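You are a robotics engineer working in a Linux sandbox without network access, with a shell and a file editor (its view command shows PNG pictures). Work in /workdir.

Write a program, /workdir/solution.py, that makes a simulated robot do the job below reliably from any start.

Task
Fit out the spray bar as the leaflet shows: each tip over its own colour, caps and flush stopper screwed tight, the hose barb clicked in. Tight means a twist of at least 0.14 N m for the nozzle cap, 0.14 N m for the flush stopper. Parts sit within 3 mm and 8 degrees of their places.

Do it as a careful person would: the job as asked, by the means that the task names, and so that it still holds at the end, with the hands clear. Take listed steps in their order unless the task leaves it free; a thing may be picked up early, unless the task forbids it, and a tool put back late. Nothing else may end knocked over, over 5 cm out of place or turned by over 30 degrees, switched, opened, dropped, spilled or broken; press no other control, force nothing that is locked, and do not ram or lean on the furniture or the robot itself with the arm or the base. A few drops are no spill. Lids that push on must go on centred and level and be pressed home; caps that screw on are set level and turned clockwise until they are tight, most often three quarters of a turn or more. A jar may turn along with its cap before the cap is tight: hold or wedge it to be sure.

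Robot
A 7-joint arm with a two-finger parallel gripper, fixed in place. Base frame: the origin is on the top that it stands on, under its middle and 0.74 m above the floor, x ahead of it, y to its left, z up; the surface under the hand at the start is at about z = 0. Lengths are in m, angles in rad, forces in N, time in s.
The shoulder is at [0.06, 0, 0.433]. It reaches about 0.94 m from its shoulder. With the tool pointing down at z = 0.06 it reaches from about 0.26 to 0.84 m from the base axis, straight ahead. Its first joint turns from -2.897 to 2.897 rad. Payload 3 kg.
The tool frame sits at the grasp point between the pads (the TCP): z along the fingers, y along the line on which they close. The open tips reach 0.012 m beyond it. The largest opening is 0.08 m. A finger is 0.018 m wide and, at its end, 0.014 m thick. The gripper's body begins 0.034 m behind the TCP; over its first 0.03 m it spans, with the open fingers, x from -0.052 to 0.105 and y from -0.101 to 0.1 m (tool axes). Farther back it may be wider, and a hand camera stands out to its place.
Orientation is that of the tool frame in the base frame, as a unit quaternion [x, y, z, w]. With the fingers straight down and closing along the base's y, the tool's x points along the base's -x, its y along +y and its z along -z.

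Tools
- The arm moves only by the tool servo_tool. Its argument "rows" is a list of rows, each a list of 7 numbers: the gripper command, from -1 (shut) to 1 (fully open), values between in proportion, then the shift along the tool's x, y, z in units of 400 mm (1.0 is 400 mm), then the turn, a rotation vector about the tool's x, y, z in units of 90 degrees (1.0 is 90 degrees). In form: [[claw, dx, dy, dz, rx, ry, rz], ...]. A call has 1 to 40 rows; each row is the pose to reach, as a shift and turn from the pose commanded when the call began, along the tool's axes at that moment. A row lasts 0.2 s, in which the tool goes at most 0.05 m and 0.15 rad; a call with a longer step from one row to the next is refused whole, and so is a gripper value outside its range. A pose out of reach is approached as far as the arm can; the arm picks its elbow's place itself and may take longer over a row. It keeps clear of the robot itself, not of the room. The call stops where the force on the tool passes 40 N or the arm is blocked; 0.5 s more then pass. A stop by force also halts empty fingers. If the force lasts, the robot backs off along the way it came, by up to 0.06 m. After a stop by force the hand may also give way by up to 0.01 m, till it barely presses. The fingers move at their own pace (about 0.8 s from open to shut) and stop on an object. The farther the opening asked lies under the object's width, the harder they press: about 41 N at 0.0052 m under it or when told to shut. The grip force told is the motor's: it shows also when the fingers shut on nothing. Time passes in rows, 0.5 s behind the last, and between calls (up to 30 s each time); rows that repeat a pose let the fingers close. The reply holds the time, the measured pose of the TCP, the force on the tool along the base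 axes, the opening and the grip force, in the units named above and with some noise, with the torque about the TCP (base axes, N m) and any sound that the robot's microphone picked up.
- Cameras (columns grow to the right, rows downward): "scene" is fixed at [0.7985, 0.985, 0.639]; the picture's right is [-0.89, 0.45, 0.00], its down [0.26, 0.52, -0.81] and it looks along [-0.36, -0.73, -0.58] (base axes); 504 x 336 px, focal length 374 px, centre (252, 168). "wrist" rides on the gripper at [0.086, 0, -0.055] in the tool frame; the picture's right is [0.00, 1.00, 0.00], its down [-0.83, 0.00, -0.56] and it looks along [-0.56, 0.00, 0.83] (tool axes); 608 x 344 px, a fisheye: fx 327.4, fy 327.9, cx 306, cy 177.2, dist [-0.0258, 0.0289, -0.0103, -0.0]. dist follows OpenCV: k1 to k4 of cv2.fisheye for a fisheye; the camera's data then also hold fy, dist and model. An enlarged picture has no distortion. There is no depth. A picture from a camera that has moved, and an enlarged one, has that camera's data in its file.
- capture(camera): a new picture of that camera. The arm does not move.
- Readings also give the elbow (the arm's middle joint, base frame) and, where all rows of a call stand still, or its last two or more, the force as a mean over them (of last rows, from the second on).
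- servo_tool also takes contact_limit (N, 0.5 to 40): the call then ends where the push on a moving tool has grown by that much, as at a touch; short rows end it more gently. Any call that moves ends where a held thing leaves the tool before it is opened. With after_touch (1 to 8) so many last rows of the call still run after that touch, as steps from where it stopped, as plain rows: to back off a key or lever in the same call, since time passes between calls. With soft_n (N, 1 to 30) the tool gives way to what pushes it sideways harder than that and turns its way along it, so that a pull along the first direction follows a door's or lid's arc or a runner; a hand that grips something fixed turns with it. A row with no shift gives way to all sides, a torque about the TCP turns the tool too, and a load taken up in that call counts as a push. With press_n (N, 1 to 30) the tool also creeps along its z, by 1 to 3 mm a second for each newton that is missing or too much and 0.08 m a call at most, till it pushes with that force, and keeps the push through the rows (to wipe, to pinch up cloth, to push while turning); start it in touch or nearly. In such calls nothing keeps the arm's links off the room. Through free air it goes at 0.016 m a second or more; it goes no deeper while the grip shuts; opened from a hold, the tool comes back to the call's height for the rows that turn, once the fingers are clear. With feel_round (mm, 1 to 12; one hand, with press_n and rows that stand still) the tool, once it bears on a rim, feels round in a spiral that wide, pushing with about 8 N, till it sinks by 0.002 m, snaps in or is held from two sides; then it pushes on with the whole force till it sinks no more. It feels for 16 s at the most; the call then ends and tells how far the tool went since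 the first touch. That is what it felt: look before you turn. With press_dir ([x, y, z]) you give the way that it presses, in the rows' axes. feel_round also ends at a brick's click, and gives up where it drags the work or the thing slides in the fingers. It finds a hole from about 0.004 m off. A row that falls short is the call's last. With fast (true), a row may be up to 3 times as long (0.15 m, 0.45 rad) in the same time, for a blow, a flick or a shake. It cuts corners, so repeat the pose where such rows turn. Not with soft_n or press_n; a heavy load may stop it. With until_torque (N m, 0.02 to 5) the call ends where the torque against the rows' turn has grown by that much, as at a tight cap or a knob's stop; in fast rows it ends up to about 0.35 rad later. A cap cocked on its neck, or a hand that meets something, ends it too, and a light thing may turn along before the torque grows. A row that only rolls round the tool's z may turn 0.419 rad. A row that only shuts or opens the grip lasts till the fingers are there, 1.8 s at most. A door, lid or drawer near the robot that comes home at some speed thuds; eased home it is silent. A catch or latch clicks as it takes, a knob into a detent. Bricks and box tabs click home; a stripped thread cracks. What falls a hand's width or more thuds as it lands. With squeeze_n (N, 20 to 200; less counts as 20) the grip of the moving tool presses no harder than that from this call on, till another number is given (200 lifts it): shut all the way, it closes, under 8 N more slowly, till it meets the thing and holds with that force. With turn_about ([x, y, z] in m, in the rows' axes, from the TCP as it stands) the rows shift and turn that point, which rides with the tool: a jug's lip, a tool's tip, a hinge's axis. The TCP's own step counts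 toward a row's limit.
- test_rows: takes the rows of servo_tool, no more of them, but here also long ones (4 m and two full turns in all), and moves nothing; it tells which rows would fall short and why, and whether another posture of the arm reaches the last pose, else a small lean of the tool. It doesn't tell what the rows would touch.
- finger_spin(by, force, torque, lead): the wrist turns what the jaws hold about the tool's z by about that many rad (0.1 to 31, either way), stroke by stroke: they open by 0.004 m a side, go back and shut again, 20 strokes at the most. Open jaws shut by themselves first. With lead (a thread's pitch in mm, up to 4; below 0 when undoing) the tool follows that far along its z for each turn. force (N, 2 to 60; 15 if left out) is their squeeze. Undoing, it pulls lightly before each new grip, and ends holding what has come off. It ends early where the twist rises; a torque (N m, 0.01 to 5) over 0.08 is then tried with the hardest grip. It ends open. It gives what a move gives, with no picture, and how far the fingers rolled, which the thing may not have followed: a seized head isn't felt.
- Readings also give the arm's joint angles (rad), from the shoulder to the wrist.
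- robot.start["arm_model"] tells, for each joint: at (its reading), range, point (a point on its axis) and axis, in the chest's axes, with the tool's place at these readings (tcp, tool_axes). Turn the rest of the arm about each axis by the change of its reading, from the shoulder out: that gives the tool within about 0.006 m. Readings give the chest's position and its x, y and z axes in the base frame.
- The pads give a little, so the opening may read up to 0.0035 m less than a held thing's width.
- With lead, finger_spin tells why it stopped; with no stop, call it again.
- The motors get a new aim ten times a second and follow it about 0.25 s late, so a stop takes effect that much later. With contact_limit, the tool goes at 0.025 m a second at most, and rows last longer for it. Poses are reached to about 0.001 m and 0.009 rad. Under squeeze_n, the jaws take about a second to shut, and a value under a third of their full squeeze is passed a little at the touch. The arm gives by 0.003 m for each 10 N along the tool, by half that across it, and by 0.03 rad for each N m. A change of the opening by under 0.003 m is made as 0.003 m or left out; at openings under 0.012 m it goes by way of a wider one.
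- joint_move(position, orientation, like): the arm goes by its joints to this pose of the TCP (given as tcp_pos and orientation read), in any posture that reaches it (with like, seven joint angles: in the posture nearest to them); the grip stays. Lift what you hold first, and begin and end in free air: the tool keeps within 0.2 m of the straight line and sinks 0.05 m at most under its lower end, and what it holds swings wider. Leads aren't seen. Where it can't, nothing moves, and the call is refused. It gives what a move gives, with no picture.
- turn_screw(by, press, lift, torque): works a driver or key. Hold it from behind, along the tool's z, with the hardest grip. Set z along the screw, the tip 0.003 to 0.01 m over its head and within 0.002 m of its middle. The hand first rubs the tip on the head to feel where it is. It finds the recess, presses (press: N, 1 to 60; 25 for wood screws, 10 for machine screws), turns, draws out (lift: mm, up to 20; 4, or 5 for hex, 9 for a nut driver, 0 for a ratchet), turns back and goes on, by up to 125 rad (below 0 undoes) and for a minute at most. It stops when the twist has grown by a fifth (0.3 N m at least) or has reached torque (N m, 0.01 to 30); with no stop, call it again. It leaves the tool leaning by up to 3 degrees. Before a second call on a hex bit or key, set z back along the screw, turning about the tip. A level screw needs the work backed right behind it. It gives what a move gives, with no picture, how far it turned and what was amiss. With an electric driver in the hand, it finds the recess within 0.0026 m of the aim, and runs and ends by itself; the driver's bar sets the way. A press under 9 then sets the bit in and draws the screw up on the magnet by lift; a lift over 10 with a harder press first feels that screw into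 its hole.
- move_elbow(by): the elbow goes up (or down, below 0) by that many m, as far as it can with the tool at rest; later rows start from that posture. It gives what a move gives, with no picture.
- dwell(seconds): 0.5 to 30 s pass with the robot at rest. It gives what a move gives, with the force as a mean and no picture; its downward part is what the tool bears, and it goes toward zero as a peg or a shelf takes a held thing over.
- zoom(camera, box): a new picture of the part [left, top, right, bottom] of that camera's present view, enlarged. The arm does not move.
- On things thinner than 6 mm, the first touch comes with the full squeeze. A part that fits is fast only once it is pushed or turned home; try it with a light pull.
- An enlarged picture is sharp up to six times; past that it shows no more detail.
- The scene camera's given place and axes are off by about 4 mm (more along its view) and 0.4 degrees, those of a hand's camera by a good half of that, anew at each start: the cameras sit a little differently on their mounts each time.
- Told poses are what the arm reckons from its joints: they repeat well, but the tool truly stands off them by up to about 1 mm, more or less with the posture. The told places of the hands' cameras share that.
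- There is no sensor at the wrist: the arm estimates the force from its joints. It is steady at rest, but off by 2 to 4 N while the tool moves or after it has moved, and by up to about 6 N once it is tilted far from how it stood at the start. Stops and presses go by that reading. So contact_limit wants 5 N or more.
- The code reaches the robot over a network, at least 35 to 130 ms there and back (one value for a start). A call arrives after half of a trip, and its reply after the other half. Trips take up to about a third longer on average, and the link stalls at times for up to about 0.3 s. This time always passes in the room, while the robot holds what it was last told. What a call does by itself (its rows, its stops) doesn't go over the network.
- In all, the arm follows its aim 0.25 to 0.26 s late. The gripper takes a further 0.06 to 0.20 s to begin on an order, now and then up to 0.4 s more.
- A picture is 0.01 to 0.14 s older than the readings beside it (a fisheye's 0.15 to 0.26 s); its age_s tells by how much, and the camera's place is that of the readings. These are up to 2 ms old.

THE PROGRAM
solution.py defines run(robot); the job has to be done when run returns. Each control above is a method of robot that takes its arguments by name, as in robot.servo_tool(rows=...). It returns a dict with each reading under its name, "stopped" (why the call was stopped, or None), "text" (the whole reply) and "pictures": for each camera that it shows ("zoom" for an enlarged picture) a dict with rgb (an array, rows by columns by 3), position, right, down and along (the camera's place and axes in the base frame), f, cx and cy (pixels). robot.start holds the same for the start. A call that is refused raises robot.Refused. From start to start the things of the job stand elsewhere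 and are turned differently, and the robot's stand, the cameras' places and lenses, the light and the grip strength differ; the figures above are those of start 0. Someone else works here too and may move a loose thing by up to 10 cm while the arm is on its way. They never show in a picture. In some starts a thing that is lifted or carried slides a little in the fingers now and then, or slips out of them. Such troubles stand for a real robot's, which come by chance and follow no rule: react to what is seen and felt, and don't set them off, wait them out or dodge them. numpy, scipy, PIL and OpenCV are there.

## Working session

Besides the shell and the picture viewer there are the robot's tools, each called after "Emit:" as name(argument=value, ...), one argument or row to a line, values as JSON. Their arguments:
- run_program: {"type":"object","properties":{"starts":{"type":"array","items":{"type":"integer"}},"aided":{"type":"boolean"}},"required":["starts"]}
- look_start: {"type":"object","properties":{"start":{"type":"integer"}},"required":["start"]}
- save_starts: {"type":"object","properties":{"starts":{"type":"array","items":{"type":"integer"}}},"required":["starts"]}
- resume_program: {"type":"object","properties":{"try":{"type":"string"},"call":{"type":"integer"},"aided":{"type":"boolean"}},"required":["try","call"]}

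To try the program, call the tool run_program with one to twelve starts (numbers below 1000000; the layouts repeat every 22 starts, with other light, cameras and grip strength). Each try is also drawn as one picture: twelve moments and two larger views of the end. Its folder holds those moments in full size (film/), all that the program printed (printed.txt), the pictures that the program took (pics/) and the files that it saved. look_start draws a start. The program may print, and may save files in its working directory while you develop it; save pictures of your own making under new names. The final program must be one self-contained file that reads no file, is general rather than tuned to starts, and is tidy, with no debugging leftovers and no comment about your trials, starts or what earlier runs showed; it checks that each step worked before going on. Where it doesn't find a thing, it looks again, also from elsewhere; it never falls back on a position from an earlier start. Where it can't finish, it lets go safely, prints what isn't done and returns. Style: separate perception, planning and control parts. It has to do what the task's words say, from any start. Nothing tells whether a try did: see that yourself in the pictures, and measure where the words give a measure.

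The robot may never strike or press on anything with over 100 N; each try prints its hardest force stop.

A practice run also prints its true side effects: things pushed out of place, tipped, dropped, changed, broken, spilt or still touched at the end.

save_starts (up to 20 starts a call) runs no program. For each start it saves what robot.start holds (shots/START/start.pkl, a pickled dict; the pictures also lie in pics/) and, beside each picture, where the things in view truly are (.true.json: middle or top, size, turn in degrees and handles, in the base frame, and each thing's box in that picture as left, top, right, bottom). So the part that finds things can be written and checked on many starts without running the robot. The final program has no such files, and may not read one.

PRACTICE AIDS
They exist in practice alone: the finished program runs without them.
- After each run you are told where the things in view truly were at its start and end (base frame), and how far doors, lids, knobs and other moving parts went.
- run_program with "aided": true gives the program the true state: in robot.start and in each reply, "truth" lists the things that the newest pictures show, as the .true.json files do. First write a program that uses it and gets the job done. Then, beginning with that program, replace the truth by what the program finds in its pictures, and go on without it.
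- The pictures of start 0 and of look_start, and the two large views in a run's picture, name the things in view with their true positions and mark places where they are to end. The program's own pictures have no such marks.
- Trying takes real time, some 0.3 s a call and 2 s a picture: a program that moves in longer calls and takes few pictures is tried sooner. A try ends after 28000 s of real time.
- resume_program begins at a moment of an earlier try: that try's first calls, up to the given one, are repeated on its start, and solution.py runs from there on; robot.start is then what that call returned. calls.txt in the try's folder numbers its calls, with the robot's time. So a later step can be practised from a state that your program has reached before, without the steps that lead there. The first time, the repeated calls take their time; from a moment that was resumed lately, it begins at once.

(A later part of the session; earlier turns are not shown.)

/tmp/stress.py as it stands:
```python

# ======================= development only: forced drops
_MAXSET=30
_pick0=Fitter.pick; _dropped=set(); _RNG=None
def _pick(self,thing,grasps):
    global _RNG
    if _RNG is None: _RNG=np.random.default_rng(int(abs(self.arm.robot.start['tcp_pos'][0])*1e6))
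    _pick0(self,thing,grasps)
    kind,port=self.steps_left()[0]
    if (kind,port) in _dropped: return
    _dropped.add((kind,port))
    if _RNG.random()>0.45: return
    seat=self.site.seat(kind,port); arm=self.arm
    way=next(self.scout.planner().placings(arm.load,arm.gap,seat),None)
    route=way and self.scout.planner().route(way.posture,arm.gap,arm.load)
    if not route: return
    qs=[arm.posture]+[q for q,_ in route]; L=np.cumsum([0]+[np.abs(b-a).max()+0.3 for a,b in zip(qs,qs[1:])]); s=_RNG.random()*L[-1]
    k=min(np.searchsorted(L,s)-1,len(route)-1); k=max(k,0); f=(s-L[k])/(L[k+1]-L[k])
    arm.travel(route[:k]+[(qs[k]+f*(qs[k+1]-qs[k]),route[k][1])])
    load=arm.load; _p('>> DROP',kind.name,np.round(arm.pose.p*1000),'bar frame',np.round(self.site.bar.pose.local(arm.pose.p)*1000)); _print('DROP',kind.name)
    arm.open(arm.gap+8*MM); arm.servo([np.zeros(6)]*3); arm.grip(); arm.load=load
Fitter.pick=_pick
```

```bash
cd /workdir && cat src/g_arm.py
```

```text
# ---------------------------------------------------------------------------- control

class Setback(Exception):
    """A step went wrong, but another look and another try may mend it."""


class DeadEnd(Exception):
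    """The job can't go on."""


class Arm:
    """Moves the arm and the fingers, and keeps the newest reading."""

    SHORT = "the arm fell short"

    def __init__(self, robot):
        self.robot, self.reading = robot, robot.start
        self.kinematics = Kinematics(robot.start)
        self.claw = 1.0
        self.load = None                         # the part that was taken, in the tool's frame
        self.lost = False                        # whether it is known to have fallen out
        self.offsets = np.zeros(7)               # how far the joints truly stand off their readings
        self._aim = tool_pose(robot.start)

    @property
    def error(self):
        return self.kinematics.errors([self.posture], self.offsets)[0]

    @property
    def pose(self):
        return self.error @ tool_pose(self.reading)

    @property
    def aim(self):
        """The pose last commanded, from which rows are reckoned."""
        return self.error @ self._aim

    @property
    def posture(self):
        return np.array(self.reading["joint angles"])

    @property
    def gap(self):
        return self.reading["finger_gap"]

    @property
    def holding(self):
        return self.load is not None and self.gap > MM and not self.lost

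    @property
    def heard(self):
        return "heard:" in self.reading["text"]

    def _take(self, reading, aim):
        self.reading = reading
        self.lost |= self.load is not None and "left the tool" in reading["text"]
        distance, angle = aim.gap_to(tool_pose(reading))
        self._aim = aim if distance < 1.4 * MM and angle < 0.016 and not reading["stopped"] else tool_pose(reading)
        return reading["stopped"] or (self.SHORT if distance > 8 * MM or angle > 0.06 else None)

    def _rows(self, steps):
        return [[self.claw, *row] for row in (np.asarray(steps, float) / np.repeat([0.4, np.pi / 2], 3)).tolist()]

    def _steps(self, poses):
        back = self.aim.inverse()
        return [[*step.p, *rotvec_of(step.R)] for step in (back @ pose for pose in poses)]

    def servo(self, steps, **options):
        """Runs rows of a shift (m) and a turn (rad) in the tool's axes; tells why they stopped short, if they did."""
        aim = self._aim @ Pose(np.array(steps[-1][:3], float), turn(steps[-1][3:]))
        return self._take(self.robot.servo_tool(rows=self._rows(steps), **options), aim)

    def follow(self, poses, **options):
        for first in range(0, len(poses), 40):
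            if stopped := self.servo(self._steps(poses[first:first + 40]), **options):
                return stopped
        return None

    def can_follow(self, poses):
        return not poses or "fall short" not in self.robot.test_rows(rows=self._rows(self._steps(poses)))["text"]

    def move(self, goal, pace=0.012, **options):
        """Goes straight to the pose, by pace metres in a row."""
        return self.follow(line(self.aim, goal, pace), **options)

    def feel_along(self, poses, slow=0.008, force=7):
        """Goes through the poses, creeping the last slow metres, up to a touch. Tells how far short it stayed."""
        goal, way = poses[-1], poses[-1].p - poses[-2].p
        near = goal.shifted(-min(slow, np.linalg.norm(way)) * unit(way))
        stops = [self.aim, *poses[:-1], near]
        path = [pose for a, b in zip(stops, stops[1:]) for pose in line(a, b, 5 * MM) + [b]]
        stopped = self.follow(path + [near, *line(near, goal, 1.5 * MM)], contact_limit=force)
        return goal.gap_to(self.pose)[0] if stopped else 0.0

    def open(self, gap):
        claw, self.load, self.lost = float(np.clip(gap / 0.04 - 1, -0.99, 1)), None, False
        if abs(claw - self.claw) > 0.03 or self.claw == -1:
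            self.claw = claw
            self.servo([np.zeros(6)])

    def grip(self, squeeze=200):
        self.claw = -1.0
        self.servo([np.zeros(6)], squeeze_n=squeeze)

    def pinch(self, gap):
        """Closes on a soft part no further than to this opening."""
        for _ in range(3):
            self.open(gap)
            self.servo([np.zeros(6)] * 2)
            if abs(self.gap - gap) < 0.9 * MM:
                break
            self.open(gap + 8 * MM)

    def swing(self, posture):
        """Goes to the posture by a joint move."""
        p, R = (x[0] for x in self.kinematics.forward(posture)[:2])
        orientation = Rotation.from_matrix(R).as_quat().tolist()
        try:
            reading = self.robot.joint_move(position=p.tolist(), orientation=orientation, like=posture.tolist())
        except self.robot.Refused:
            return self.steer(posture)
        return self._take(reading, Pose(p, R))

    def steer(self, posture):
        """Takes the tool along the path that it has on the straight line of the joints to the posture."""
        p, R = self.kinematics.forward(np.linspace(self.posture, posture, 31))[:2]
        shifts, turns = np.diff(p, axis=0), rotvec_of(R[1:] @ R[:-1].transpose(0, 2, 1))
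        strides = max(np.linalg.norm(shifts, axis=1).max() / 0.025, np.linalg.norm(turns, axis=1).max() / 0.11)
        postures = np.linspace(self.posture, posture, int(30 * strides) + 2)[1:]
        poses = list(map(Pose, *self.kinematics.forward(postures)[:2]))
        return next(filter(None, (self.follow(poses[k:k + 25]) for k in range(0, len(poses), 25))), None)

    def travel(self, legs):
        """Goes a route's legs; tells why it stopped short, if it did."""
        for posture, steered in legs:
            if stopped := self.steer(posture) if steered else self.swing(posture):
                return stopped
        return None


class Scout:
    """Takes the hand about the room, takes pictures, and keeps the site up to date."""

    def __init__(self, robot):
        self.robot, self.arm, self.eye, self.site = robot, Arm(robot), Eye(robot.start), Site()
        self.surveys = []

    def planner(self, without=None):
        return Planner(self.arm.kinematics, room_of(self.site, without), self.arm.posture, self.site.misses)

    def go(self, ways):
        """Takes the hand to the beginning of the first of the ways that it can get to, and returns that way."""
        load = self.arm.load
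        for way in itertools.islice(ways, 6):
            route = self.planner().route(way.posture, self.arm.gap if load else way.gap, load)
            if route is None:
                continue
            if not load:
                self.arm.open(way.gap)
            stopped = self.arm.travel(route)
            if not stopped and self.arm.can_follow(way.poses[1:]):
                return way
            if stopped not in (None, Arm.SHORT):
                raise Setback(f"stopped on the way: {stopped}")
        raise Setback("no free way leads there")

    def picture(self, box):
        """Pictures are older than the readings beside them, so the hand first rests a moment."""
        time.sleep(0.3)
        return View(self.robot.zoom(camera="wrist", box=box)["pictures"]["zoom"], self.arm.pose, self.arm.gap, self.eye)

    def snap(self, target, half):
        return self.picture(self.eye.box(self.arm.pose, target, half))

    def look_at(self, target, distance, tilt, half, unlike=(), **options):
        """A view of what lies within half of the target, from another side than the views in unlike."""
        rays = [target - view.camera.p for view in unlike]
        gap = 0.08 if half > 0.1 or options.get("aside") else self.arm.gap
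        self.go(self.planner().viewpoints(self.eye, target, distance, tilt, gap, rays, **options))
        return self.snap(target, half)

    def explore(self):
        """Finds the bar, the leaflet and the parts, and learns where the camera truly sits."""
        self.arm.move(self.arm.pose.shifted(max(0.42 - self.arm.pose.p[2], 0) * UP), 0.03)
        overviews = self.find_bar()
        self.surveys = [self.survey(along, -0.02, 0.46) for along in (0, 0.28, -0.26)]
        self.site.leaflet = find_leaflet(overviews + self.surveys, self.site.bar) or self.site.leaflet
        self.gauge_ports(overviews + self.surveys)
        self.read_knobs()
        self.site.racks = {rack: pose for rack in RACKS if (pose := find_rack(self.surveys, self.site.bar, rack))}
        for view in self.surveys:
            self.site.take_in(view)

    def find_bar(self):
        views, (width, height) = [], self.eye.frame.tolist()
        for azimuth in np.radians((0, 50, -50, 100, -100)):
            R = tool_axes(azimuth + np.pi, -angle_between(self.eye.told.axis, UP))
            lookout = Pose(0.45 * flat(azimuth) + 0.62 * UP - R @ self.eye.told.p, R)
            self.go(self.planner().sift([Way([lookout], 0.01, 0)]))
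            views += [self.picture([left, 0, left + height, height]) for left in (0, width - height)]
            self.eye.learn_table(views)
            bar = find_bar(views)
            leaflet = bar and find_leaflet(views, bar)
            if leaflet:
                break
        if bar is None:
            raise DeadEnd("the spray bar can't be found")
        self.site.bar, self.site.leaflet = bar, leaflet
        return views

    def survey(self, along, across, distance):
        """A wide view from above of a place in the bar's frame."""
        return self.look_at(self.site.bar.pose.apply([along, across, 0]), distance, 0, distance, leeway=15)

    def gauge_ports(self, wide_views):
        """Calibrates on the pads, and on the empty bores: from all sides and distances, all over the picture."""
        site, eye, kinematics, views, sightings = self.site, self.eye, self.arm.kinematics, [], []
        plan = zip(itertools.cycle((NOZZLES[1], NOZZLES[0], FLUSH, NOZZLES[1], NOZZLES[2], INLET)),
                   itertools.cycle((0.22, 0.17, 0.15, 0.15, 0.24)),
                   itertools.cycle(((0, (0,)), (20, (0,)), (-20, (0,)), (15, (90, -90)))))
        for port, distance, (aside, rolls) in itertools.islice(plan, 24):
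            earlier = views[-2:] + [s.view for s in sightings if s.port is port]
            try:
                views.append(self.look_at(site.bar.mouth(port), distance, 30, 0.03, earlier,
                                          aside=aside, rolls=rolls, leeway=10))
            except Setback:
                continue
            place = find_bore(views[-1], site.bar, port, 15 * MM if len(sightings) < 3 else 5 * MM)
            if place is None:
                continue
            sightings.append(Sighting(port, views[-1], self.arm.posture, place))
            marks = [mark for view in wide_views for mark in find_pads(view)] if len(sightings) > 6 else []
            eye.mount, _, site.bar, misfit = calibrate(eye, kinematics, site.bar, sightings, marks)
            if len(sightings) > 5 and misfit.max() > MM:
                del sightings[misfit.argmax()]
            elif len(sightings) >= 16:
                break
        if len(sightings) < 7:
            raise DeadEnd("the bar's ports can't be made out")
        eye.mount, self.arm.offsets, site.bar, _ = calibrate(eye, kinematics, site.bar, sightings, marks)

    def read_knobs(self):
        bar = self.site.bar
        for port in NOZZLES:
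            knob = bar.pose.apply(KNOB + [port.along * MM, 0, 0])
            bar.paints[port] = (read_knob(self.surveys, bar, port)
                                or read_knob([self.look_at(knob, 0.2, 10, 0.04)], bar, port))
            if bar.paints[port] is None:
                raise DeadEnd(f"the colour of the {port.name} can't be told")

    def scan(self, place):
        self.site.take_in(self.look_at(place * [1, 1, 0], 0.36, 0, 0.36, leeway=15))

    def find(self, kind):
        """A loose part of the kind, seen closely from two sides. Looks further and further afield for it."""
        refuted = []
        stations = ((along, across) for across in (0.14, -0.13, 0.01, 0.3) for along in (0, 0.22, -0.22, 0.44, -0.44))
        for _ in range(40):
            guesses = [thing for thing in self.site.loose
                       if thing.kind is kind
                       and sum(np.linalg.norm(thing.middle - place) < 0.012 for place in refuted) < 2]
            if guesses:
                guess = max(guesses, key=lambda thing: thing.match)
                if thing := self.examine(guess):
                    return thing
                refuted.append(guess.middle)
                self.scan(guess.middle)
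            elif station := next(stations, None):
                with contextlib.suppress(Setback):
                    self.site.take_in(self.survey(*station, 0.34), kind)
            else:
                break
        raise DeadEnd(f"no {kind.name} can be found")

    def examine(self, guess):
        """The part that lies about where the guess does, or None."""
        site, kind, views, thing = self.site, guess.kind, [], guess
        site.forget(guess)
        while len(views) < 2 or (len(views) < 3 and thing.match < 0.7):
            views.append(self.look_at(thing.middle, 0.17, 25, 0.06, views))
            place = thing.middle * [1, 1, 0] + np.clip(thing.floor, site.bar.level, None) * UP
            thing = identify(views, kind, place, site.fixtures, 0.02 if len(views) == 1 else 0.012)
            if thing is None or thing.match < 0.4:
                return None
        for view in views:
            site.take_in(view)
        if thing.match < 0.58:
            return None
        drop = min(thing.floor - site.floors(thing), key=abs)
        if abs(drop) < 2.4 * MM:
            settled = Thing(kind, thing.pose.shifted(-drop * UP))
            spread = MM, MM, 0.03 * MM, 0.003, 0.003, 0.05
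            thing = Thing(kind, fit(views, settled, spread, others=site.fixtures, reach=1.5 * MM).pose, thing.match)
        site.loose = [other for other in site.loose
                      if np.linalg.norm(other.middle - thing.middle) > kind.size] + [thing]
        return thing
```

```bash
cd /workdir && cat src/h_job.py
```

```text
# Where a part is tried when it doesn't go in at once: ahead and sideways of the hand.
NUDGES = [np.zeros(3), *(radius * MM * flat(np.radians(angle)) for radius, angles in
                         ((1.1, (0, 180, 90, 270)), (2.1, (0, 180, 45, 225, 135, 315, 90, 270))) for angle in angles)]


def if_any(ways):
    """The ways as they are, or None if there are none."""
    first = next(ways, None)
    return first and itertools.chain([first], ways)


class Fitter:
    """Does the leaflet's steps, and checks each of them."""

    def __init__(self, robot):
        self.scout = Scout(robot)
        self.arm, self.site = self.scout.arm, self.scout.site

    def steps_left(self):
        tips = [TIPS[self.site.bar.paints[port]] for port in NOZZLES]
        steps = [step for kinds in ([STRAINER] * 3, [SEAL] * 3, tips, [CAP] * 3) for step in zip(kinds, NOZZLES)]
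        return [(kind, port) for kind, port in steps + [(BARB, INLET), (STOPPER, FLUSH)]
                if all(thing.kind is not kind for thing in self.site.on(port))]

    def clear_bar(self):
        """Draws out the parts that lie too close to the bar to be taken, while its bare ports leave most room."""
        for _ in range(6):
            guess = next(filter(self.is_stuck, self.site.loose), None)
            if guess is None:
                break
            with contextlib.suppress(Setback):
                thing = self.scout.examine(guess)
                if thing and self.is_stuck(thing):
                    self.drag(thing)

    def is_stuck(self, thing):
        along, across, _ = np.abs(self.site.bar.pose.local(thing.middle))
        return (along < 0.23 and across < 0.05 and any(kind is thing.kind for kind, _ in self.steps_left())
                and not if_any(self.scout.planner(thing).grasps(thing, lifting_poses(thing))))

    def work(self):
        self.clear_bar()
        setbacks, troubled = collections.Counter(), False
        while steps := self.steps_left():
            kind, port = steps[0]
            try:
                (self.recover if troubled else self.do)(kind, port)
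                troubled = False
            except Setback as setback:
                print(f"{kind.name}, {port.name}: {setback}")
                setbacks[kind, port], troubled = setbacks[kind, port] + 1, True
            if setbacks[kind, port] > 12:
                raise DeadEnd(f"the {kind.name} doesn't go onto the {port.name}")

    def do(self, kind, port):
        if port in self.site.unchecked:
            self.look_again(self.site.unchecked[port], [])
        else:
            self.bring(kind, port)
        thing = self.confirm(port)
        if kind is BARB:
            thing = self.press_home(thing, port)
        elif kind.winged:
            thing = self.screw_down(thing, port)
        del self.site.unchecked[port]
        self.site.fitted.append(thing)

    def recover(self, kind, port):
        """After a setback: lays down what is still held, or looks for what has slipped out.

        What lies loosely on the nozzles may have suffered, and is to be checked again.
        """
        seat, here = self.site.seat(kind, port), self.arm.pose.p
        if self.arm.holding:
            self.lay_down(seat)
        elif self.arm.load:
            self.arm.load = None
            if np.linalg.norm((here - seat.p)[:2]) < 0.06:
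                self.site.unchecked.setdefault(port, Thing(kind, seat))
            self.scout.scan(here)
        self.site.distrust()

    def bring(self, kind, port):
        """Fetches a part and sets it on its port. One that lies awkwardly is first brought into the open."""
        seat = self.site.seat(kind, port)
        for _ in range(4):
            thing = self.scout.find(kind)
            planner = self.scout.planner(thing)
            if grasps := if_any(planner.transfers(thing, seat)):
                self.pick(thing, grasps)
                return self.put(seat, port)
            if grasps := if_any(planner.grasps(thing, lifting_poses(thing))):
                self.pick(thing, grasps)
                self.lay_down(seat)
            else:
                self.drag(thing)
        raise Setback("it can't be taken so that it fits")

    def pick(self, thing, grasps):
        grasp = self.scout.go(grasps)
        view, others = self.scout.snap(thing.middle, 0.04), self.site.around(thing)
        now = thing
        if visible_share(view, thing, others) > 0.4:
            now = fit([view], thing, (1 * MM, 1 * MM, 0.2 * MM, 0.01, 0.01, 0.03), others=others, reach=2 * MM)
            if now.match < 0.4 or np.linalg.norm(now.middle - thing.middle) > 3 * MM:
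                raise Setback("it isn't where it was")
        poses = [pose.shifted(now.middle - thing.middle) for pose in grasp.poses]
        sink = 2.5 * MM if thing.kind is SEAL and not thing.perched else 0
        if self.arm.feel_along(poses[:-1] + [poses[-1].shifted(-sink * UP)]) > sink + 2.5 * MM:
            self.site.misses.append(poses[-1])
            self.leave(poses)
            raise Setback("the fingers met something")
        self.close_on(thing)
        if self.arm.gap < MM or not -4.5 * MM < self.arm.gap - grasp.note < 2 * MM:
            self.site.misses.append(poses[-1])
            self.arm.open(grasp.gap)
            self.leave(poses)
            raise Setback("the fingers missed it")
        self.site.forget(thing)
        tool = self.arm.pose
        self.arm.load = squared(in_hand(now, tool.shifted(tool.R[:, 1] * tool.local(poses[-1].p)[1])))
        self.leave(poses)
        self.look_in_hand()

    def close_on(self, thing):
        """A seal keeps its shape in a firm grip only while a peg fills it."""
        if thing.kind is not SEAL:
            self.arm.grip()
        elif thing.perched:
            self.arm.grip(20)
        else:
            self.arm.pinch(15 * MM)

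    def drag(self, thing):
        """Presses on a part that the fingers can't get round, and draws it into the open."""
        way = self.scout.go(self.scout.planner(thing).drags(thing))
        over, end, start, touch = way.poses
        self.site.misses.append(touch)
        if self.arm.feel_along(way.poses[:3], 0.003) < 3 * MM:
            self.arm.feel_along([start, touch.shifted(-4 * MM * UP)], force=5)
            self.arm.move(self.arm.pose.shifted(-2.2 * MM * UP))
            self.arm.move(self.arm.aim.shifted(end.p - start.p), 2 * MM, contact_limit=18)
        self.arm.move(end)
        self.arm.move(over)
        self.scout.scan(thing.middle)

    def leave(self, poses):
        """Goes back out along the poses, from the stretch that the hand has got to."""
        here = self.arm.pose.p
        detours = [np.linalg.norm(a.p - here) + np.linalg.norm(b.p - here) - a.gap_to(b)[0]
                   for a, b in zip(poses, poses[1:])]
        for pose in poses[np.argmin(detours)::-1]:
            if self.arm.move(pose):
                self.arm.move(pose)

    def look_in_hand(self):
        arm, load = self.arm, self.arm.load
        view = self.scout.snap(arm.pose.apply(load.middle), 1.5 * load.kind.size + 4 * MM)
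        arm.load = fit_in_hand(view, load)
        arm.lost |= arm.load is load and arm.claw > -1 and is_gone(view, Thing(load.kind, view.tool @ load.pose), ())
        if not arm.holding:
            raise Setback("it slipped out of the fingers")

    def put(self, seat, port):
        """Sets the held part on the port and lets go."""
        arm, kind = self.arm, self.arm.load.kind
        way = self.scout.go(self.scout.planner().placings(arm.load, arm.gap, seat))
        for nudge in NUDGES:
            self.look_in_hand()
            way = next(self.scout.planner().placings(arm.load, arm.gap, way.note, step=360), None)
            if way is None:
                raise Setback("it has shifted in the fingers")
            side = way.poses[0].R[:, 1]
            hover, goal = (pose.shifted(nudge[0] * np.cross(side, UP) + nudge[1] * side) for pose in way.poses)
            beyond = 0.5 * MM + (kind.heights[1] - kind.heights[2]) * MM
            arm.feel_along([hover, goal.shifted(-beyond * UP)], self.clearance(kind, port) + beyond,
                           force=15 if kind is BARB else 9)
            if arm.holding and arm.pose.apply(arm.load.pose.p)[2] < self.site.bar.level + kind.heights[0] * MM:
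                self.site.unchecked[port] = Thing(kind, Pose(seat.p, way.note.R))
                return self.release(way.gap, hover)
            arm.move(hover)
        raise Setback("it doesn't go in")

    def clearance(self, kind, port):
        """How far over its seat a part is still clear of the port and of what is on it."""
        tops = [thing.pose.apply(thing.kind.points)[:, 2].max() for thing in self.site.on(port)]
        return max([self.site.bar.mouth(port)[2], *tops]) - self.site.seat(kind, port).p[2] + 3 * MM

    def release(self, gap, hover):
        self.arm.open(gap)
        self.arm.move(hover, 0.01)

    def lay_down(self, seat):
        """Lays the held part on bare table, if it can be so that it is easy to take to the seat from there."""
        load = self.arm.load
        places = free_places(self.site, self.scout.surveys, self.arm.pose.p)[:30:3]
        way = self.scout.go(self.scout.planner().stagings(load, self.arm.gap, places, seat))
        if not self.arm.holding:
            raise Setback("it slipped out of the fingers")
        self.arm.feel_along([way.poses[0], way.poses[-1].shifted(-0.5 * MM * UP)])
        self.release(way.gap, way.poses[0])
        self.site.note(Thing(load.kind, way.note))

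    def confirm(self, port):
        """The unchecked part as it sits on its port.

        If it doesn't, it counts as loose again, and so does what came out with it.
        """
        thing = self.site.unchecked[port]
        if seated := self.check_seal(thing, port) if thing.kind is SEAL else self.check_seat(thing):
            self.site.unchecked[port] = seated
            return seated
        if find_bore(self.scout.snap(thing.middle, 0.035), self.site.bar, port, MM) is not None:
            self.site.fitted = [other for other in self.site.fitted if other not in self.site.on(port)]
        self.scout.scan(thing.middle)
        del self.site.unchecked[port]
        self.site.note(Thing(thing.kind, thing.pose.shifted(max(0, self.site.bar.mouth(port)[2] - thing.floor) * UP)))
        raise Setback("it doesn't sit right")

    def look_again(self, thing, views):
        views.append(self.scout.look_at(thing.middle, 0.16, 40, 0.035, views))

    def check_seat(self, thing):
        """The part as it is seen to sit where it should, or None. In doubt, it is looked at from other sides."""
        views = [self.scout.snap(thing.middle, 0.035)]
        while not (seated := sits_right(views[-1], thing, self.site)) and len(views) < 4:
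            self.look_again(thing, views)
        return seated

    def check_seal(self, seal, port):
        """The seal if it is seen to lie flat, patted down if need be; None if it isn't there."""
        views, states = [self.scout.snap(seal.middle, 0.035)], []
        while len(states) < 8:
            states.append(seal_state(views[-1], seal, self.site, port))
            if states[-1] == "flat":
                return seal
            if states[-2:] == ["missing"] * 2 or states[-3:] == [None] * 3:
                return None
            if states[-1] == "askew":
                self.pat_down(seal)
            self.look_again(seal, views)
        raise DeadEnd(f"the seal hangs askew on the {port.name}")

    def pat_down(self, seal):
        """Presses a seal that hangs askew down round the strainer's stem."""
        way = self.scout.go(self.scout.planner().pats(seal))
        self.site.misses.append(way.poses[-1])
        self.arm.feel_along([way.poses[0], way.poses[-1].shifted(-4 * MM * UP)], 0.014, 11)
        self.release(28 * MM, way.poses[0])

    def take_from_above(self, thing):
        """Lowers the upright, open hand round a part on its port. Returns the way that it came."""
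        height, opening = UPRIGHT_HOLDS[thing.kind]
        yaws = heading(thing.pose.R[:, 0]) + np.radians(np.arange(0, 360, 180 if thing.kind.winged else 30))
        poses = [Pose(thing.pose.p + height * MM * UP, tool_axes(yaw)) for yaw in yaws]
        ways = [Way([pose.shifted(0.045 * UP), pose], opening * MM, 0) for pose in poses]
        way = self.scout.go(self.scout.planner().sift(ways))
        if self.arm.feel_along(way.poses) > 2 * MM:
            self.leave(way.poses)
            raise Setback("the fingers met something")
        return way

    def screw_down(self, thing, port):
        """Turns a cap or the stopper clockwise, half a turn at a time, till it is tight."""
        way = self.take_from_above(thing)
        home = self.site.seat(thing.kind, port, home=True)
        pose, turned, tight = way.poses[-1], 0.0, False
        while not tight and turned < 9 * np.pi:
            while self.arm.posture[6] > -0.9:
                self.arm.servo([[0, 0, 0, 0, 0, -angle] for angle in np.linspace(0, np.pi, 10)[1:]])
                pose = pose.turned(np.pi * UP)
            self.arm.move(pose)
            self.arm.grip()
            angle, tight = self.twist(press=turned == 0)
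            turned += angle
            self.arm.open(way.gap)
            sunk = min(thing.pose.p[2] - home.p[2], PITCH * turned / (2 * np.pi))
            pose = Pose(way.poses[-1].p - sunk * UP, pose.turned(-angle * UP).R)
        self.arm.move(pose.shifted(0.045 * UP))
        reckoned = self.site.unchecked[port] = Thing(thing.kind, thing.pose.turned(-turned * UP).shifted(-sunk * UP))
        screwed = Thing(thing.kind, Pose(home.p, reckoned.pose.R))
        seen = tight and self.check_seat(screwed)
        if not seen and not (tight and reckoned.pose.p[2] - home.p[2] < 0.5 * MM):
            raise Setback("it doesn't screw down")
        return seen or screwed

    def twist(self, press):
        """Turns what the fingers hold by half a turn. Returns the angle turned and whether it has come tight.

        It is tight when the torque ends a turn, and ends the next one again at once.
        """
        turned, last_stop = 0.0, None
        while turned < np.pi - 0.05 or last_stop is not None:
            before, rest = self.arm.pose.R, np.pi - turned if last_stop is None else 0.6
            angles = np.linspace(0, rest, int(rest / (0.2 if last_stop is None else 0.05)) + 2)[1:]
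            steps = [[0, 0, angle / (2 * np.pi) * PITCH, 0, 0, angle] for angle in angles]
            stopped = self.arm.servo(steps, until_torque=0.35, **({"press_n": 5} if press else {}))
            turned += (-rotvec_of(self.arm.pose.R @ before.T)[2] + 1) % (2 * np.pi) - 1
            if stopped and "torque" not in stopped:
                break
            if stopped and last_stop is not None and turned - last_stop < 0.25:
                return last_stop, True
            last_stop = turned if stopped else None
        return turned, False

    def press_home(self, thing, port):
        """Pushes the barb straight down till it clicks and withstands a light pull."""
        way = self.take_from_above(thing)
        self.arm.grip()
        for force in (30, 34, 38):
            self.arm.move(way.poses[-1].shifted(-0.02 * UP), 0.8 * MM, contact_limit=force)
            clicked = self.arm.heard
            self.arm.move(way.poses[-1].shifted(-MM * UP), 2 * MM)
            if fast := clicked or self.arm.move(way.poses[-1].shifted(6 * MM * UP), 0.7 * MM, contact_limit=8):
                break
        self.release(way.gap, way.poses[0])
        home = Thing(BARB, self.site.seat(BARB, port, home=True))
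        if not (fast and (self.check_seat(home) or clicked)):
            raise Setback("it doesn't click home")
        return home

    def stand_clear(self):
        """Lets go of what is still held, on the table or on whatever lies under the hand, and lifts the hand."""
        if self.arm.holding:
            with contextlib.suppress(Setback):
                self.lay_down(self.site.seat(self.arm.load.kind, NOZZLES[1]))
        if self.arm.holding:
            self.arm.feel_along([self.arm.pose, self.arm.pose.shifted(-self.arm.pose.p[2] * UP)])
            self.arm.open(self.arm.gap + 8 * MM)
        self.arm.move(self.arm.pose.shifted(max(0.17 - self.arm.pose.p[2], 0) * UP), contact_limit=15)


def run(robot):
    fitter, undone = Fitter(robot), "all steps"
    try:
        fitter.scout.explore()
        undone = None
        fitter.work()
    except (Setback, DeadEnd, robot.Refused) as trouble:
        print(f"Giving up: {trouble}")
    fitter.stand_clear()
    undone = undone or ", ".join(f"{kind.name} ({port.name})" for kind, port in fitter.steps_left())
    print(f"Not done: {undone}" if undone else "The spray bar is fitted out.")
```

```bash
cd /workdir && cat runs/048_start238/printed.txt; echo ----; cat runs/048_start240/printed.txt; echo ----; cat runs/048_start241/printed.txt; cat tools/at.py tools/seq.py; cat tools/build.sh tools/wrap.py tools/stress.py; ls runs/048_start238 runs/048_start238/pics | head -20; ls runs/048_start238/pics | wc -l
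```

```text
seal, middle nozzle: it slipped out of the fingers
seal, third nozzle: stopped on the way: stopped in row 8: the held thing left the tool; the commanded pose is now the measured one
seal, middle nozzle: it doesn't sit right
seal, middle nozzle: it can't be taken so that it fits
seal, third nozzle: it slipped out of the fingers
seal, third nozzle: it doesn't sit right
seal, third nozzle: no free way leads there
seal, third nozzle: no free way leads there
seal, third nozzle: no free way leads there
seal, third nozzle: no free way leads there
seal, third nozzle: no free way leads there
seal, third nozzle: no free way leads there
seal, third nozzle: no free way leads there
seal, third nozzle: no free way leads there
seal, third nozzle: no free way leads there
seal, third nozzle: no free way leads there
Giving up: the seal doesn't go onto the third nozzle
Not done: seal (third nozzle), yellow tip (first nozzle), purple tip (middle nozzle), green tip (third nozzle), cap (first nozzle), cap (middle nozzle), cap (third nozzle), hose barb (IN), flush stopper (FLUSH)
----
seal, first nozzle: it slipped out of the fingers
Giving up: no seal can be found
Not done: seal (third nozzle), yellow tip (first nozzle), purple tip (middle nozzle), green tip (third nozzle), cap (first nozzle), cap (middle nozzle), cap (third nozzle), hose barb (IN), flush stopper (FLUSH)
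----
strainer, middle nozzle: no free way leads there
strainer, middle nozzle: no free way leads there
strainer, middle nozzle: no free way leads there
strainer, middle nozzle: no free way leads there
strainer, middle nozzle: no free way leads there
strainer, middle nozzle: no free way leads there
strainer, third nozzle: no free way leads there
strainer, third nozzle: no free way leads there
strainer, third nozzle: no free way leads there
strainer, third nozzle: no free way leads there
strainer, third nozzle: no free way leads there
strainer, third nozzle: no free way leads there
strainer, third nozzle: no free way leads there
strainer, third nozzle: no free way leads there
strainer, third nozzle: no free way leads there
strainer, third nozzle: no free way leads there
strainer, third nozzle: no free way leads there
strainer, third nozzle: no free way leads there
strainer, third nozzle: no free way leads there
Giving up: the strainer doesn't go onto the third nozzle
Not done: strainer (third nozzle), seal (first nozzle), seal (middle nozzle), seal (third nozzle), yellow tip (first nozzle), purple tip (middle nozzle), green tip (third nozzle), cap (first nozzle), cap (middle nozzle), cap (third nozzle), hose barb (IN), flush stopper (FLUSH)
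"""at.py RUN x,y,z half COLS [first last]: crops of the kept wrist pictures (clean runs too) that show a place"""
import sys,glob,json,cv2,numpy as np
r,P,half,cols=sys.argv[1],np.array([*map(float,sys.argv[2].split(','))]),float(sys.argv[3]),int(sys.argv[4]); lo,hi=(map(int,sys.argv[5:7]) if len(sys.argv)>5 else (0,9999)); T=[]
for f in sorted(glob.glob('runs/%s/pics/*zoom.json'%r)):
    n=int(f.split('/')[-1].split('_')[0]); c=json.load(open(f)); d=P-np.array(c['position']); z=d@c['along']
    if z<0.03 or not lo<=n<=hi: continue
    u,v=c['cx']+c['f']*(d@c['right'])/z,c['cy']+c['f']*(d@c['down'])/z; im=cv2.imread(f[:-4]+'png')
    if 5<u<im.shape[1]-5 and 5<v<im.shape[0]-5:
        s=110/(c['f']/z*half); t=cv2.warpAffine(im,np.array([[s,0,110-s*u],[0,s,110-s*v]]),(220,220),flags=cv2.INTER_CUBIC); t=np.clip(t*1.3,0,255).astype(np.uint8); cv2.putText(t,str(n),(3,14),0,0.5,(0,255,255),1); T.append(t)
print(len(T)); T=[T[int(k)] for k in np.linspace(0,len(T)-1,min(len(T),cols*3))]; T+=[T[0]*0]*(-len(T)%cols)
cv2.imwrite('/tmp/m.png',np.vstack([np.hstack(T[k:k+cols]) for k in range(0,len(T),cols)]))
"""seq.py RUN lo hi [COLS [SIZE]]: the kept pictures in order, with the calls' durations between them"""
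import sys,glob,json,cv2,numpy as np
r,lo,hi=sys.argv[1],int(sys.argv[2]),int(sys.argv[3]); cols=int(sys.argv[4]) if len(sys.argv)>4 else 7; S=int(sys.argv[5]) if len(sys.argv)>5 else 190
calls=[l.split() for l in open('runs/%s/calls.txt'%r) if l[0].isdigit()]; z=[i for i,c in enumerate(calls) if c[3]=='zoom']; T=[]
for k,f in enumerate(sorted(glob.glob('runs/%s/pics/*zoom.png'%r),key=lambda f:int(f.split('/')[-1].split('_')[0]))):
    n=int(f.split('/')[-1].split('_')[0])
    if lo<=n<=hi:
        t=np.clip(cv2.resize(cv2.imread(f),(S,S),interpolation=cv2.INTER_AREA)*1.3,0,255).astype(np.uint8); cv2.putText(t,'%d c%s'%(n,calls[z[k]][0]),(3,14),0,0.45,(0,255,255),1)
        cv2.putText(t,' '.join('%.1f'%(float(calls[j][1])-float(calls[j-1][1])) for j in range(z[k-1]+1,z[k])),(3,S-5),0,0.36,(0,255,255),1); T.append(t)
T+=[T[0]*0]*(-len(T)%cols); cv2.imwrite('/tmp/m.png',np.vstack([np.hstack(T[k:k+cols]) for k in range(0,len(T),cols)]))
#!/bin/sh
# build.sh [dev [extra.py]] : writes solution.py
cd /workdir
if [ "$1" = dev ]; then cat src/[a-z]_*.py tools/wrap.py $2 > solution.py; else cat src/[a-z]_*.py > solution.py; fi
python3 -c "exec(compile(open('solution.py').read().replace(\"open('trace.txt','w')\",'None'),'solution.py','exec'))"


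# ======================= development only: tracing
import pickle as _pk, functools as _ft
np.set_printoptions(precision=4, suppress=True, linewidth=200)
_LOG=[]; _T0=time.time(); _S={}; _TR=open('trace.txt','w')
def _p(*a):
    print(*a,file=_TR,flush=True)
def _d(x):
    if isinstance(x,Thing):
        return '<%s %s fl%.1f tilt%.0f yaw%.0f m%.2f>'%(x.kind.name,np.round(x.middle*1000,1),x.floor*1000,np.degrees(angle_between(x.pose.axis,UP)),np.degrees(heading(x.pose.R[:,0] if abs(x.pose.axis[2])>0.9 else x.pose.axis)),x.match)
    if isinstance(x,Way):
        R=x.poses[-1].R; return '<way %s c%.1f pitch%.0f yaw%.0f n%d gap%.0f>'%(np.round(x.poses[-1].p*1000,1),x.cost,-np.degrees(np.arcsin(R[2,0])),np.degrees(heading(np.cross(R[:,1],UP))),len(x.poses),x.gap*1000)
    if isinstance(x,(Kind,Port)): return x.name
    if isinstance(x,Pose): return str(np.round(x.p*1000,1))
    if isinstance(x,View): return '<view %d>'%getattr(x,'n',-1)
    if isinstance(x,(float,np.floating)): return '%.4f'%x
    if isinstance(x,(list,tuple)): return '['+' '.join(map(_d,x[:3]))+']' if len(x)<6 else '[%d]'%len(x)
    return str(x)[:60] if isinstance(x,(int,str,bool,type(None),np.ndarray)) else type(x).__name__
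def _wrap(owner,name,show=True):
    f=getattr(owner,name) if not isinstance(owner,dict) else owner[name]
    @_ft.wraps(f)
    def g(*a,**k):
        t=time.time(); args=' '.join(_d(x) for x in a[(0 if isinstance(owner,dict) else 1):])
        if show is None: _p('>>',name,args)
        try: r=f(*a,**k)
        except Exception as e:
            _p('  !',name,type(e).__name__,e); raise
        if show: _p('  ',name,args,'->',_d(r),'(%.1fs)'%(time.time()-t))
        return r
    owner.__setitem__(name,g) if isinstance(owner,dict) else setattr(owner,name,g)
_KEYS=('clock','tcp_pos','orientation','wrist_force','moment','finger_gap','finger_force','joint angles','elbow','chest position','chest axes','joints allow','truth','mean force','stops so far')
class _Robot:
    def __init__(s,r): s.r=r; s.start=r.start; s.Refused=r.Refused; s.n=0; s.truth=r.start.get('truth')
    def __getattr__(s,name):
        def f(**k):
            s.n+=1; t=time.time()
            try: l=getattr(s.r,name)(**k)
            except s.Refused as e: _p('   #%d'%s.n,name,'REFUSED',e); raise
            if name=='test_rows':
                if 'every row' not in l['text']: _p('     #%d'%s.n,l['text'][:150])
                return l
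            if name=='zoom': s.truth=l.get('truth'); return l
            x=[y[:110] for y in l['text'].split('\n') if not y.startswith(_KEYS)]
            if x: _S.setdefault('sounds',[]).append(x)
            _p('     #%d'%s.n,name[:5],len(k.get('rows',[])),{a:b for a,b in k.items() if a not in('rows','position','orientation','like')} or '','t%.0f'%l['clock'],np.round(np.array(l['tcp_pos'])*1000,1),'F',l['wrist_force'],'Mz',l['moment'][2],'gap',round(l['finger_gap']*1000,1),'q7',l['joint angles'][6],
               'qerr%.2f'%np.abs(np.array(k['like'])-l['joint angles']).max() if 'like' in k else '',x or '','(%.1fs)'%(time.time()-t))
            return l
        return f
_pic=Scout.picture
def _picture(self,box):
    v=_pic(self,box); v.n=len(_LOG); _S['scout']=self
    _LOG.append(dict(jpg=cv2.imencode('.png',v.rgb)[1],f=v.f,c=v.centre,tool=(v.tool.p,v.tool.R),gap=v.gap,call=self.robot.n,truth=self.robot.truth,q=self.arm.posture,
        loose=[(t.kind.name,t.pose.p,t.pose.R,t.match) for t in self.site.loose],fitted=[(t.kind.name,t.pose.p,t.pose.R,t.match) for t in self.site.fitted]))
    tr=self.robot.truth or []
    c=v.on_level(v.frame/2,0.03); near=[t for t in tr if 'leaflet' not in t['name'] and np.linalg.norm(v.project(np.array(t['centre']))-v.frame/2)<130] if v.f>900 else []
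    _p('     #%d'%self.robot.n,'view',v.n,*['TRUE %s %s tilt%s yaw%s z%s'%(t['name'],t['centre'],t['tilt'],t['yaw'],t.get('foot_top_z')) for t in near])
    return v
Scout.picture=_picture
_fih=fit_in_hand
def fit_in_hand(view,load):
    t=time.time(); r=_fih(view,load); _LOG[view.n]['load']=[(x.kind.name,x.pose.p,x.pose.R,x.match) for x in(load,r)]
    _p('   in hand',_d(Thing(r.kind,view.tool@r.pose,r.match)),'moved',np.round((r.middle-load.middle)*1000,1),np.round(np.degrees(rotvec_of(r.pose.R@load.pose.R.T)),1),'(%.1fs)'%(time.time()-t)); return r
_fit=fit
def fit(views,thing,*a,**k):
    r=_fit(views,thing,*a,**k)
    if _sys._getframe(1).f_code.co_name in('pick','sits_right'): _p('   fit',_d(views),_d(r),'moved',np.round((r.middle-thing.middle)*1000,1))
    return r
import sys as _sys
_cal=calibrate
def calibrate(eye,kin,bar,S,M):
    mount,o,b,res=out=_cal(eye,kin,bar,S,M); m=eye.told.inverse()@mount; a=np.round(heading(b.pose.R[:,0])/(np.pi/4))*np.pi/4
    _p('   calib',len(S),len(M),'bar',np.round(b.pose.p@turn(a*UP)*1000,1),'%.2f'%np.degrees(heading(b.pose.R[:,0])),'mount',np.round(m.p*1000,1),np.round(rotvec_of(m.R)*1000,1),'joints',np.round(o*1000,1),'res %.2f %.2f'%(1000*np.sqrt(np.mean(res**2)),1000*res.max())); return out
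for _n in('seal_state','sits_right','find_bar','find_leaflet','find_rack'): _wrap(globals(),_n)
for _n in('go','examine'): _wrap(Scout,_n)
_wrap(Site,'take_in'); _wrap(Arm,'feel_along')
for _n in('clear_bar','do','pick','put','lay_down','screw_down','press_home','drag','check_seat','check_seal','pat_down'): _wrap(Fitter,_n,None)
_wrap(Scout,'scan',None); _wrap(Fitter,'twist')
_steer=Arm.steer
def steer(self,q):
    a=self.posture; r=_steer(self,q); _p('   steer dq',np.round(q-a,2),'qoff %.2f'%np.abs(self.posture-q).max(),r or ''); return r
Arm.steer=steer
_ex=Scout.explore
def _explore(self):
    _ex(self)
    for t in self.site.loose: _p('   loose',_d(t),np.round(self.site.bar.pose.local(t.middle)[:2],3))
Scout.explore=_explore
_MAXSET=12; _print=print
def print(*a,**k):
    _print(*a,**k)
    if _sys._getframe(1).f_code.co_name=='work':
        _p('>> setback',*a); _S['setbacks']=_S.get('setbacks',0)+1
        if _S['setbacks']>_MAXSET: raise DeadEnd('dev abort')
_run=run
def run(robot):
    try: _run(_Robot(robot))
    finally:
        sc=_S.get('scout'); print('real %.0f s'%(time.time()-_T0),'views',len(_LOG))
        if sc and sc.site.bar:
            P=lambda p:p and (p.p,p.R)
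            _pk.dump(dict(views=_LOG,start=robot.start,mount=P(sc.eye.mount),table=sc.eye.table,bar=P(sc.site.bar.pose),joints=sc.arm.offsets,leaflet=P(sc.site.leaflet),racks=[P(sc.site.racks.get(k)) for k in RACKS]),open('log.pkl','wb'))

# ======================= development only: forced drops, one for each kind
_MAXSET=1000
_pick0=Fitter.pick; _dropped=set(); _RNG=None; _skip=set(); _WHICH={}
def _pick(self,thing,grasps):
    global _RNG
    if _RNG is None:
        _RNG=np.random.default_rng(int(abs(self.arm.robot.start['tcp_pos'][0])*1e6))
        _WHICH.update({k:NOZZLES[_RNG.integers(3)] for k in('strainer','seal','tip','cap')},barb=INLET,stopper=FLUSH)
    _pick0(self,thing,grasps)
    kind,port=self.steps_left()[0]; key=kind.name.split()[-1]
    if key in _dropped or (_WHICH[key] is not port and _WHICH[key] not in _skip): return
    _dropped.add(key)
    seat=self.site.seat(kind,port); arm=self.arm
    way=next(self.scout.planner().placings(arm.load,arm.gap,seat),None)
    route=way and self.scout.planner().route(way.posture,arm.gap,arm.load)
    if route and _RNG.random()>0.4:
        qs=[arm.posture]+[q for q,_ in route]; L=np.cumsum([0]+[np.abs(b-a).max()+0.3 for a,b in zip(qs,qs[1:])]); s=_RNG.random()*L[-1]
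        k=min(np.searchsorted(L,s)-1,len(route)-1); k=max(k,0); f=(s-L[k])/(L[k+1]-L[k])
        arm.travel(route[:k]+[(qs[k]+f*(qs[k+1]-qs[k]),route[k][1])])
    load=arm.load; _p('>> DROP',kind.name,np.round(arm.pose.p*1000),'bar frame',np.round(self.site.bar.pose.local(arm.pose.p)*1000))
    arm.open(arm.gap+8*MM); arm.servo([np.zeros(6)]*3); arm.grip(); arm.load=load
    raise Setback('DROP')
Fitter.pick=_pick
_left0=Fitter.steps_left
Fitter.steps_left=lambda self:[s for s in _left0(self) if s[1] not in _skip]
_work0=Fitter.work; _do0=Fitter.do; _tries=collections.Counter()
def _do(self,kind,port):
    if port not in self.site.unchecked:
        _tries[kind,port]+=1
        if _tries[kind,port]>6: raise DeadEnd('too many tries')
    _do0(self,kind,port)
Fitter.do=_do
def _work(self):
    while self.steps_left():
        try: _work0(self)
        except DeadEnd as e:
            kind,port=self.steps_left()[0]; _print('FAIL',kind.name,port.name,e); _p('>> FAIL',kind.name,port.name,e); _skip.add(port); self.stand_clear(); self.arm.load=None
Fitter.work=_work
def print(*a,**k):
    if _sys._getframe(1).f_code.co_name=='work': _p('>> setback',*a)
    else: _print(*a,**k)
runs/048_start238:
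calls.txt
film
film.png
pics
printed.txt
solution.py

runs/048_start238/pics:
000_scene.json
000_scene.png
000_wrist.json
000_wrist.png
005_zoom.json
005_zoom.png
006_zoom.json
006_zoom.png
010_zoom.json
010_zoom.png
012_zoom.json
486
```

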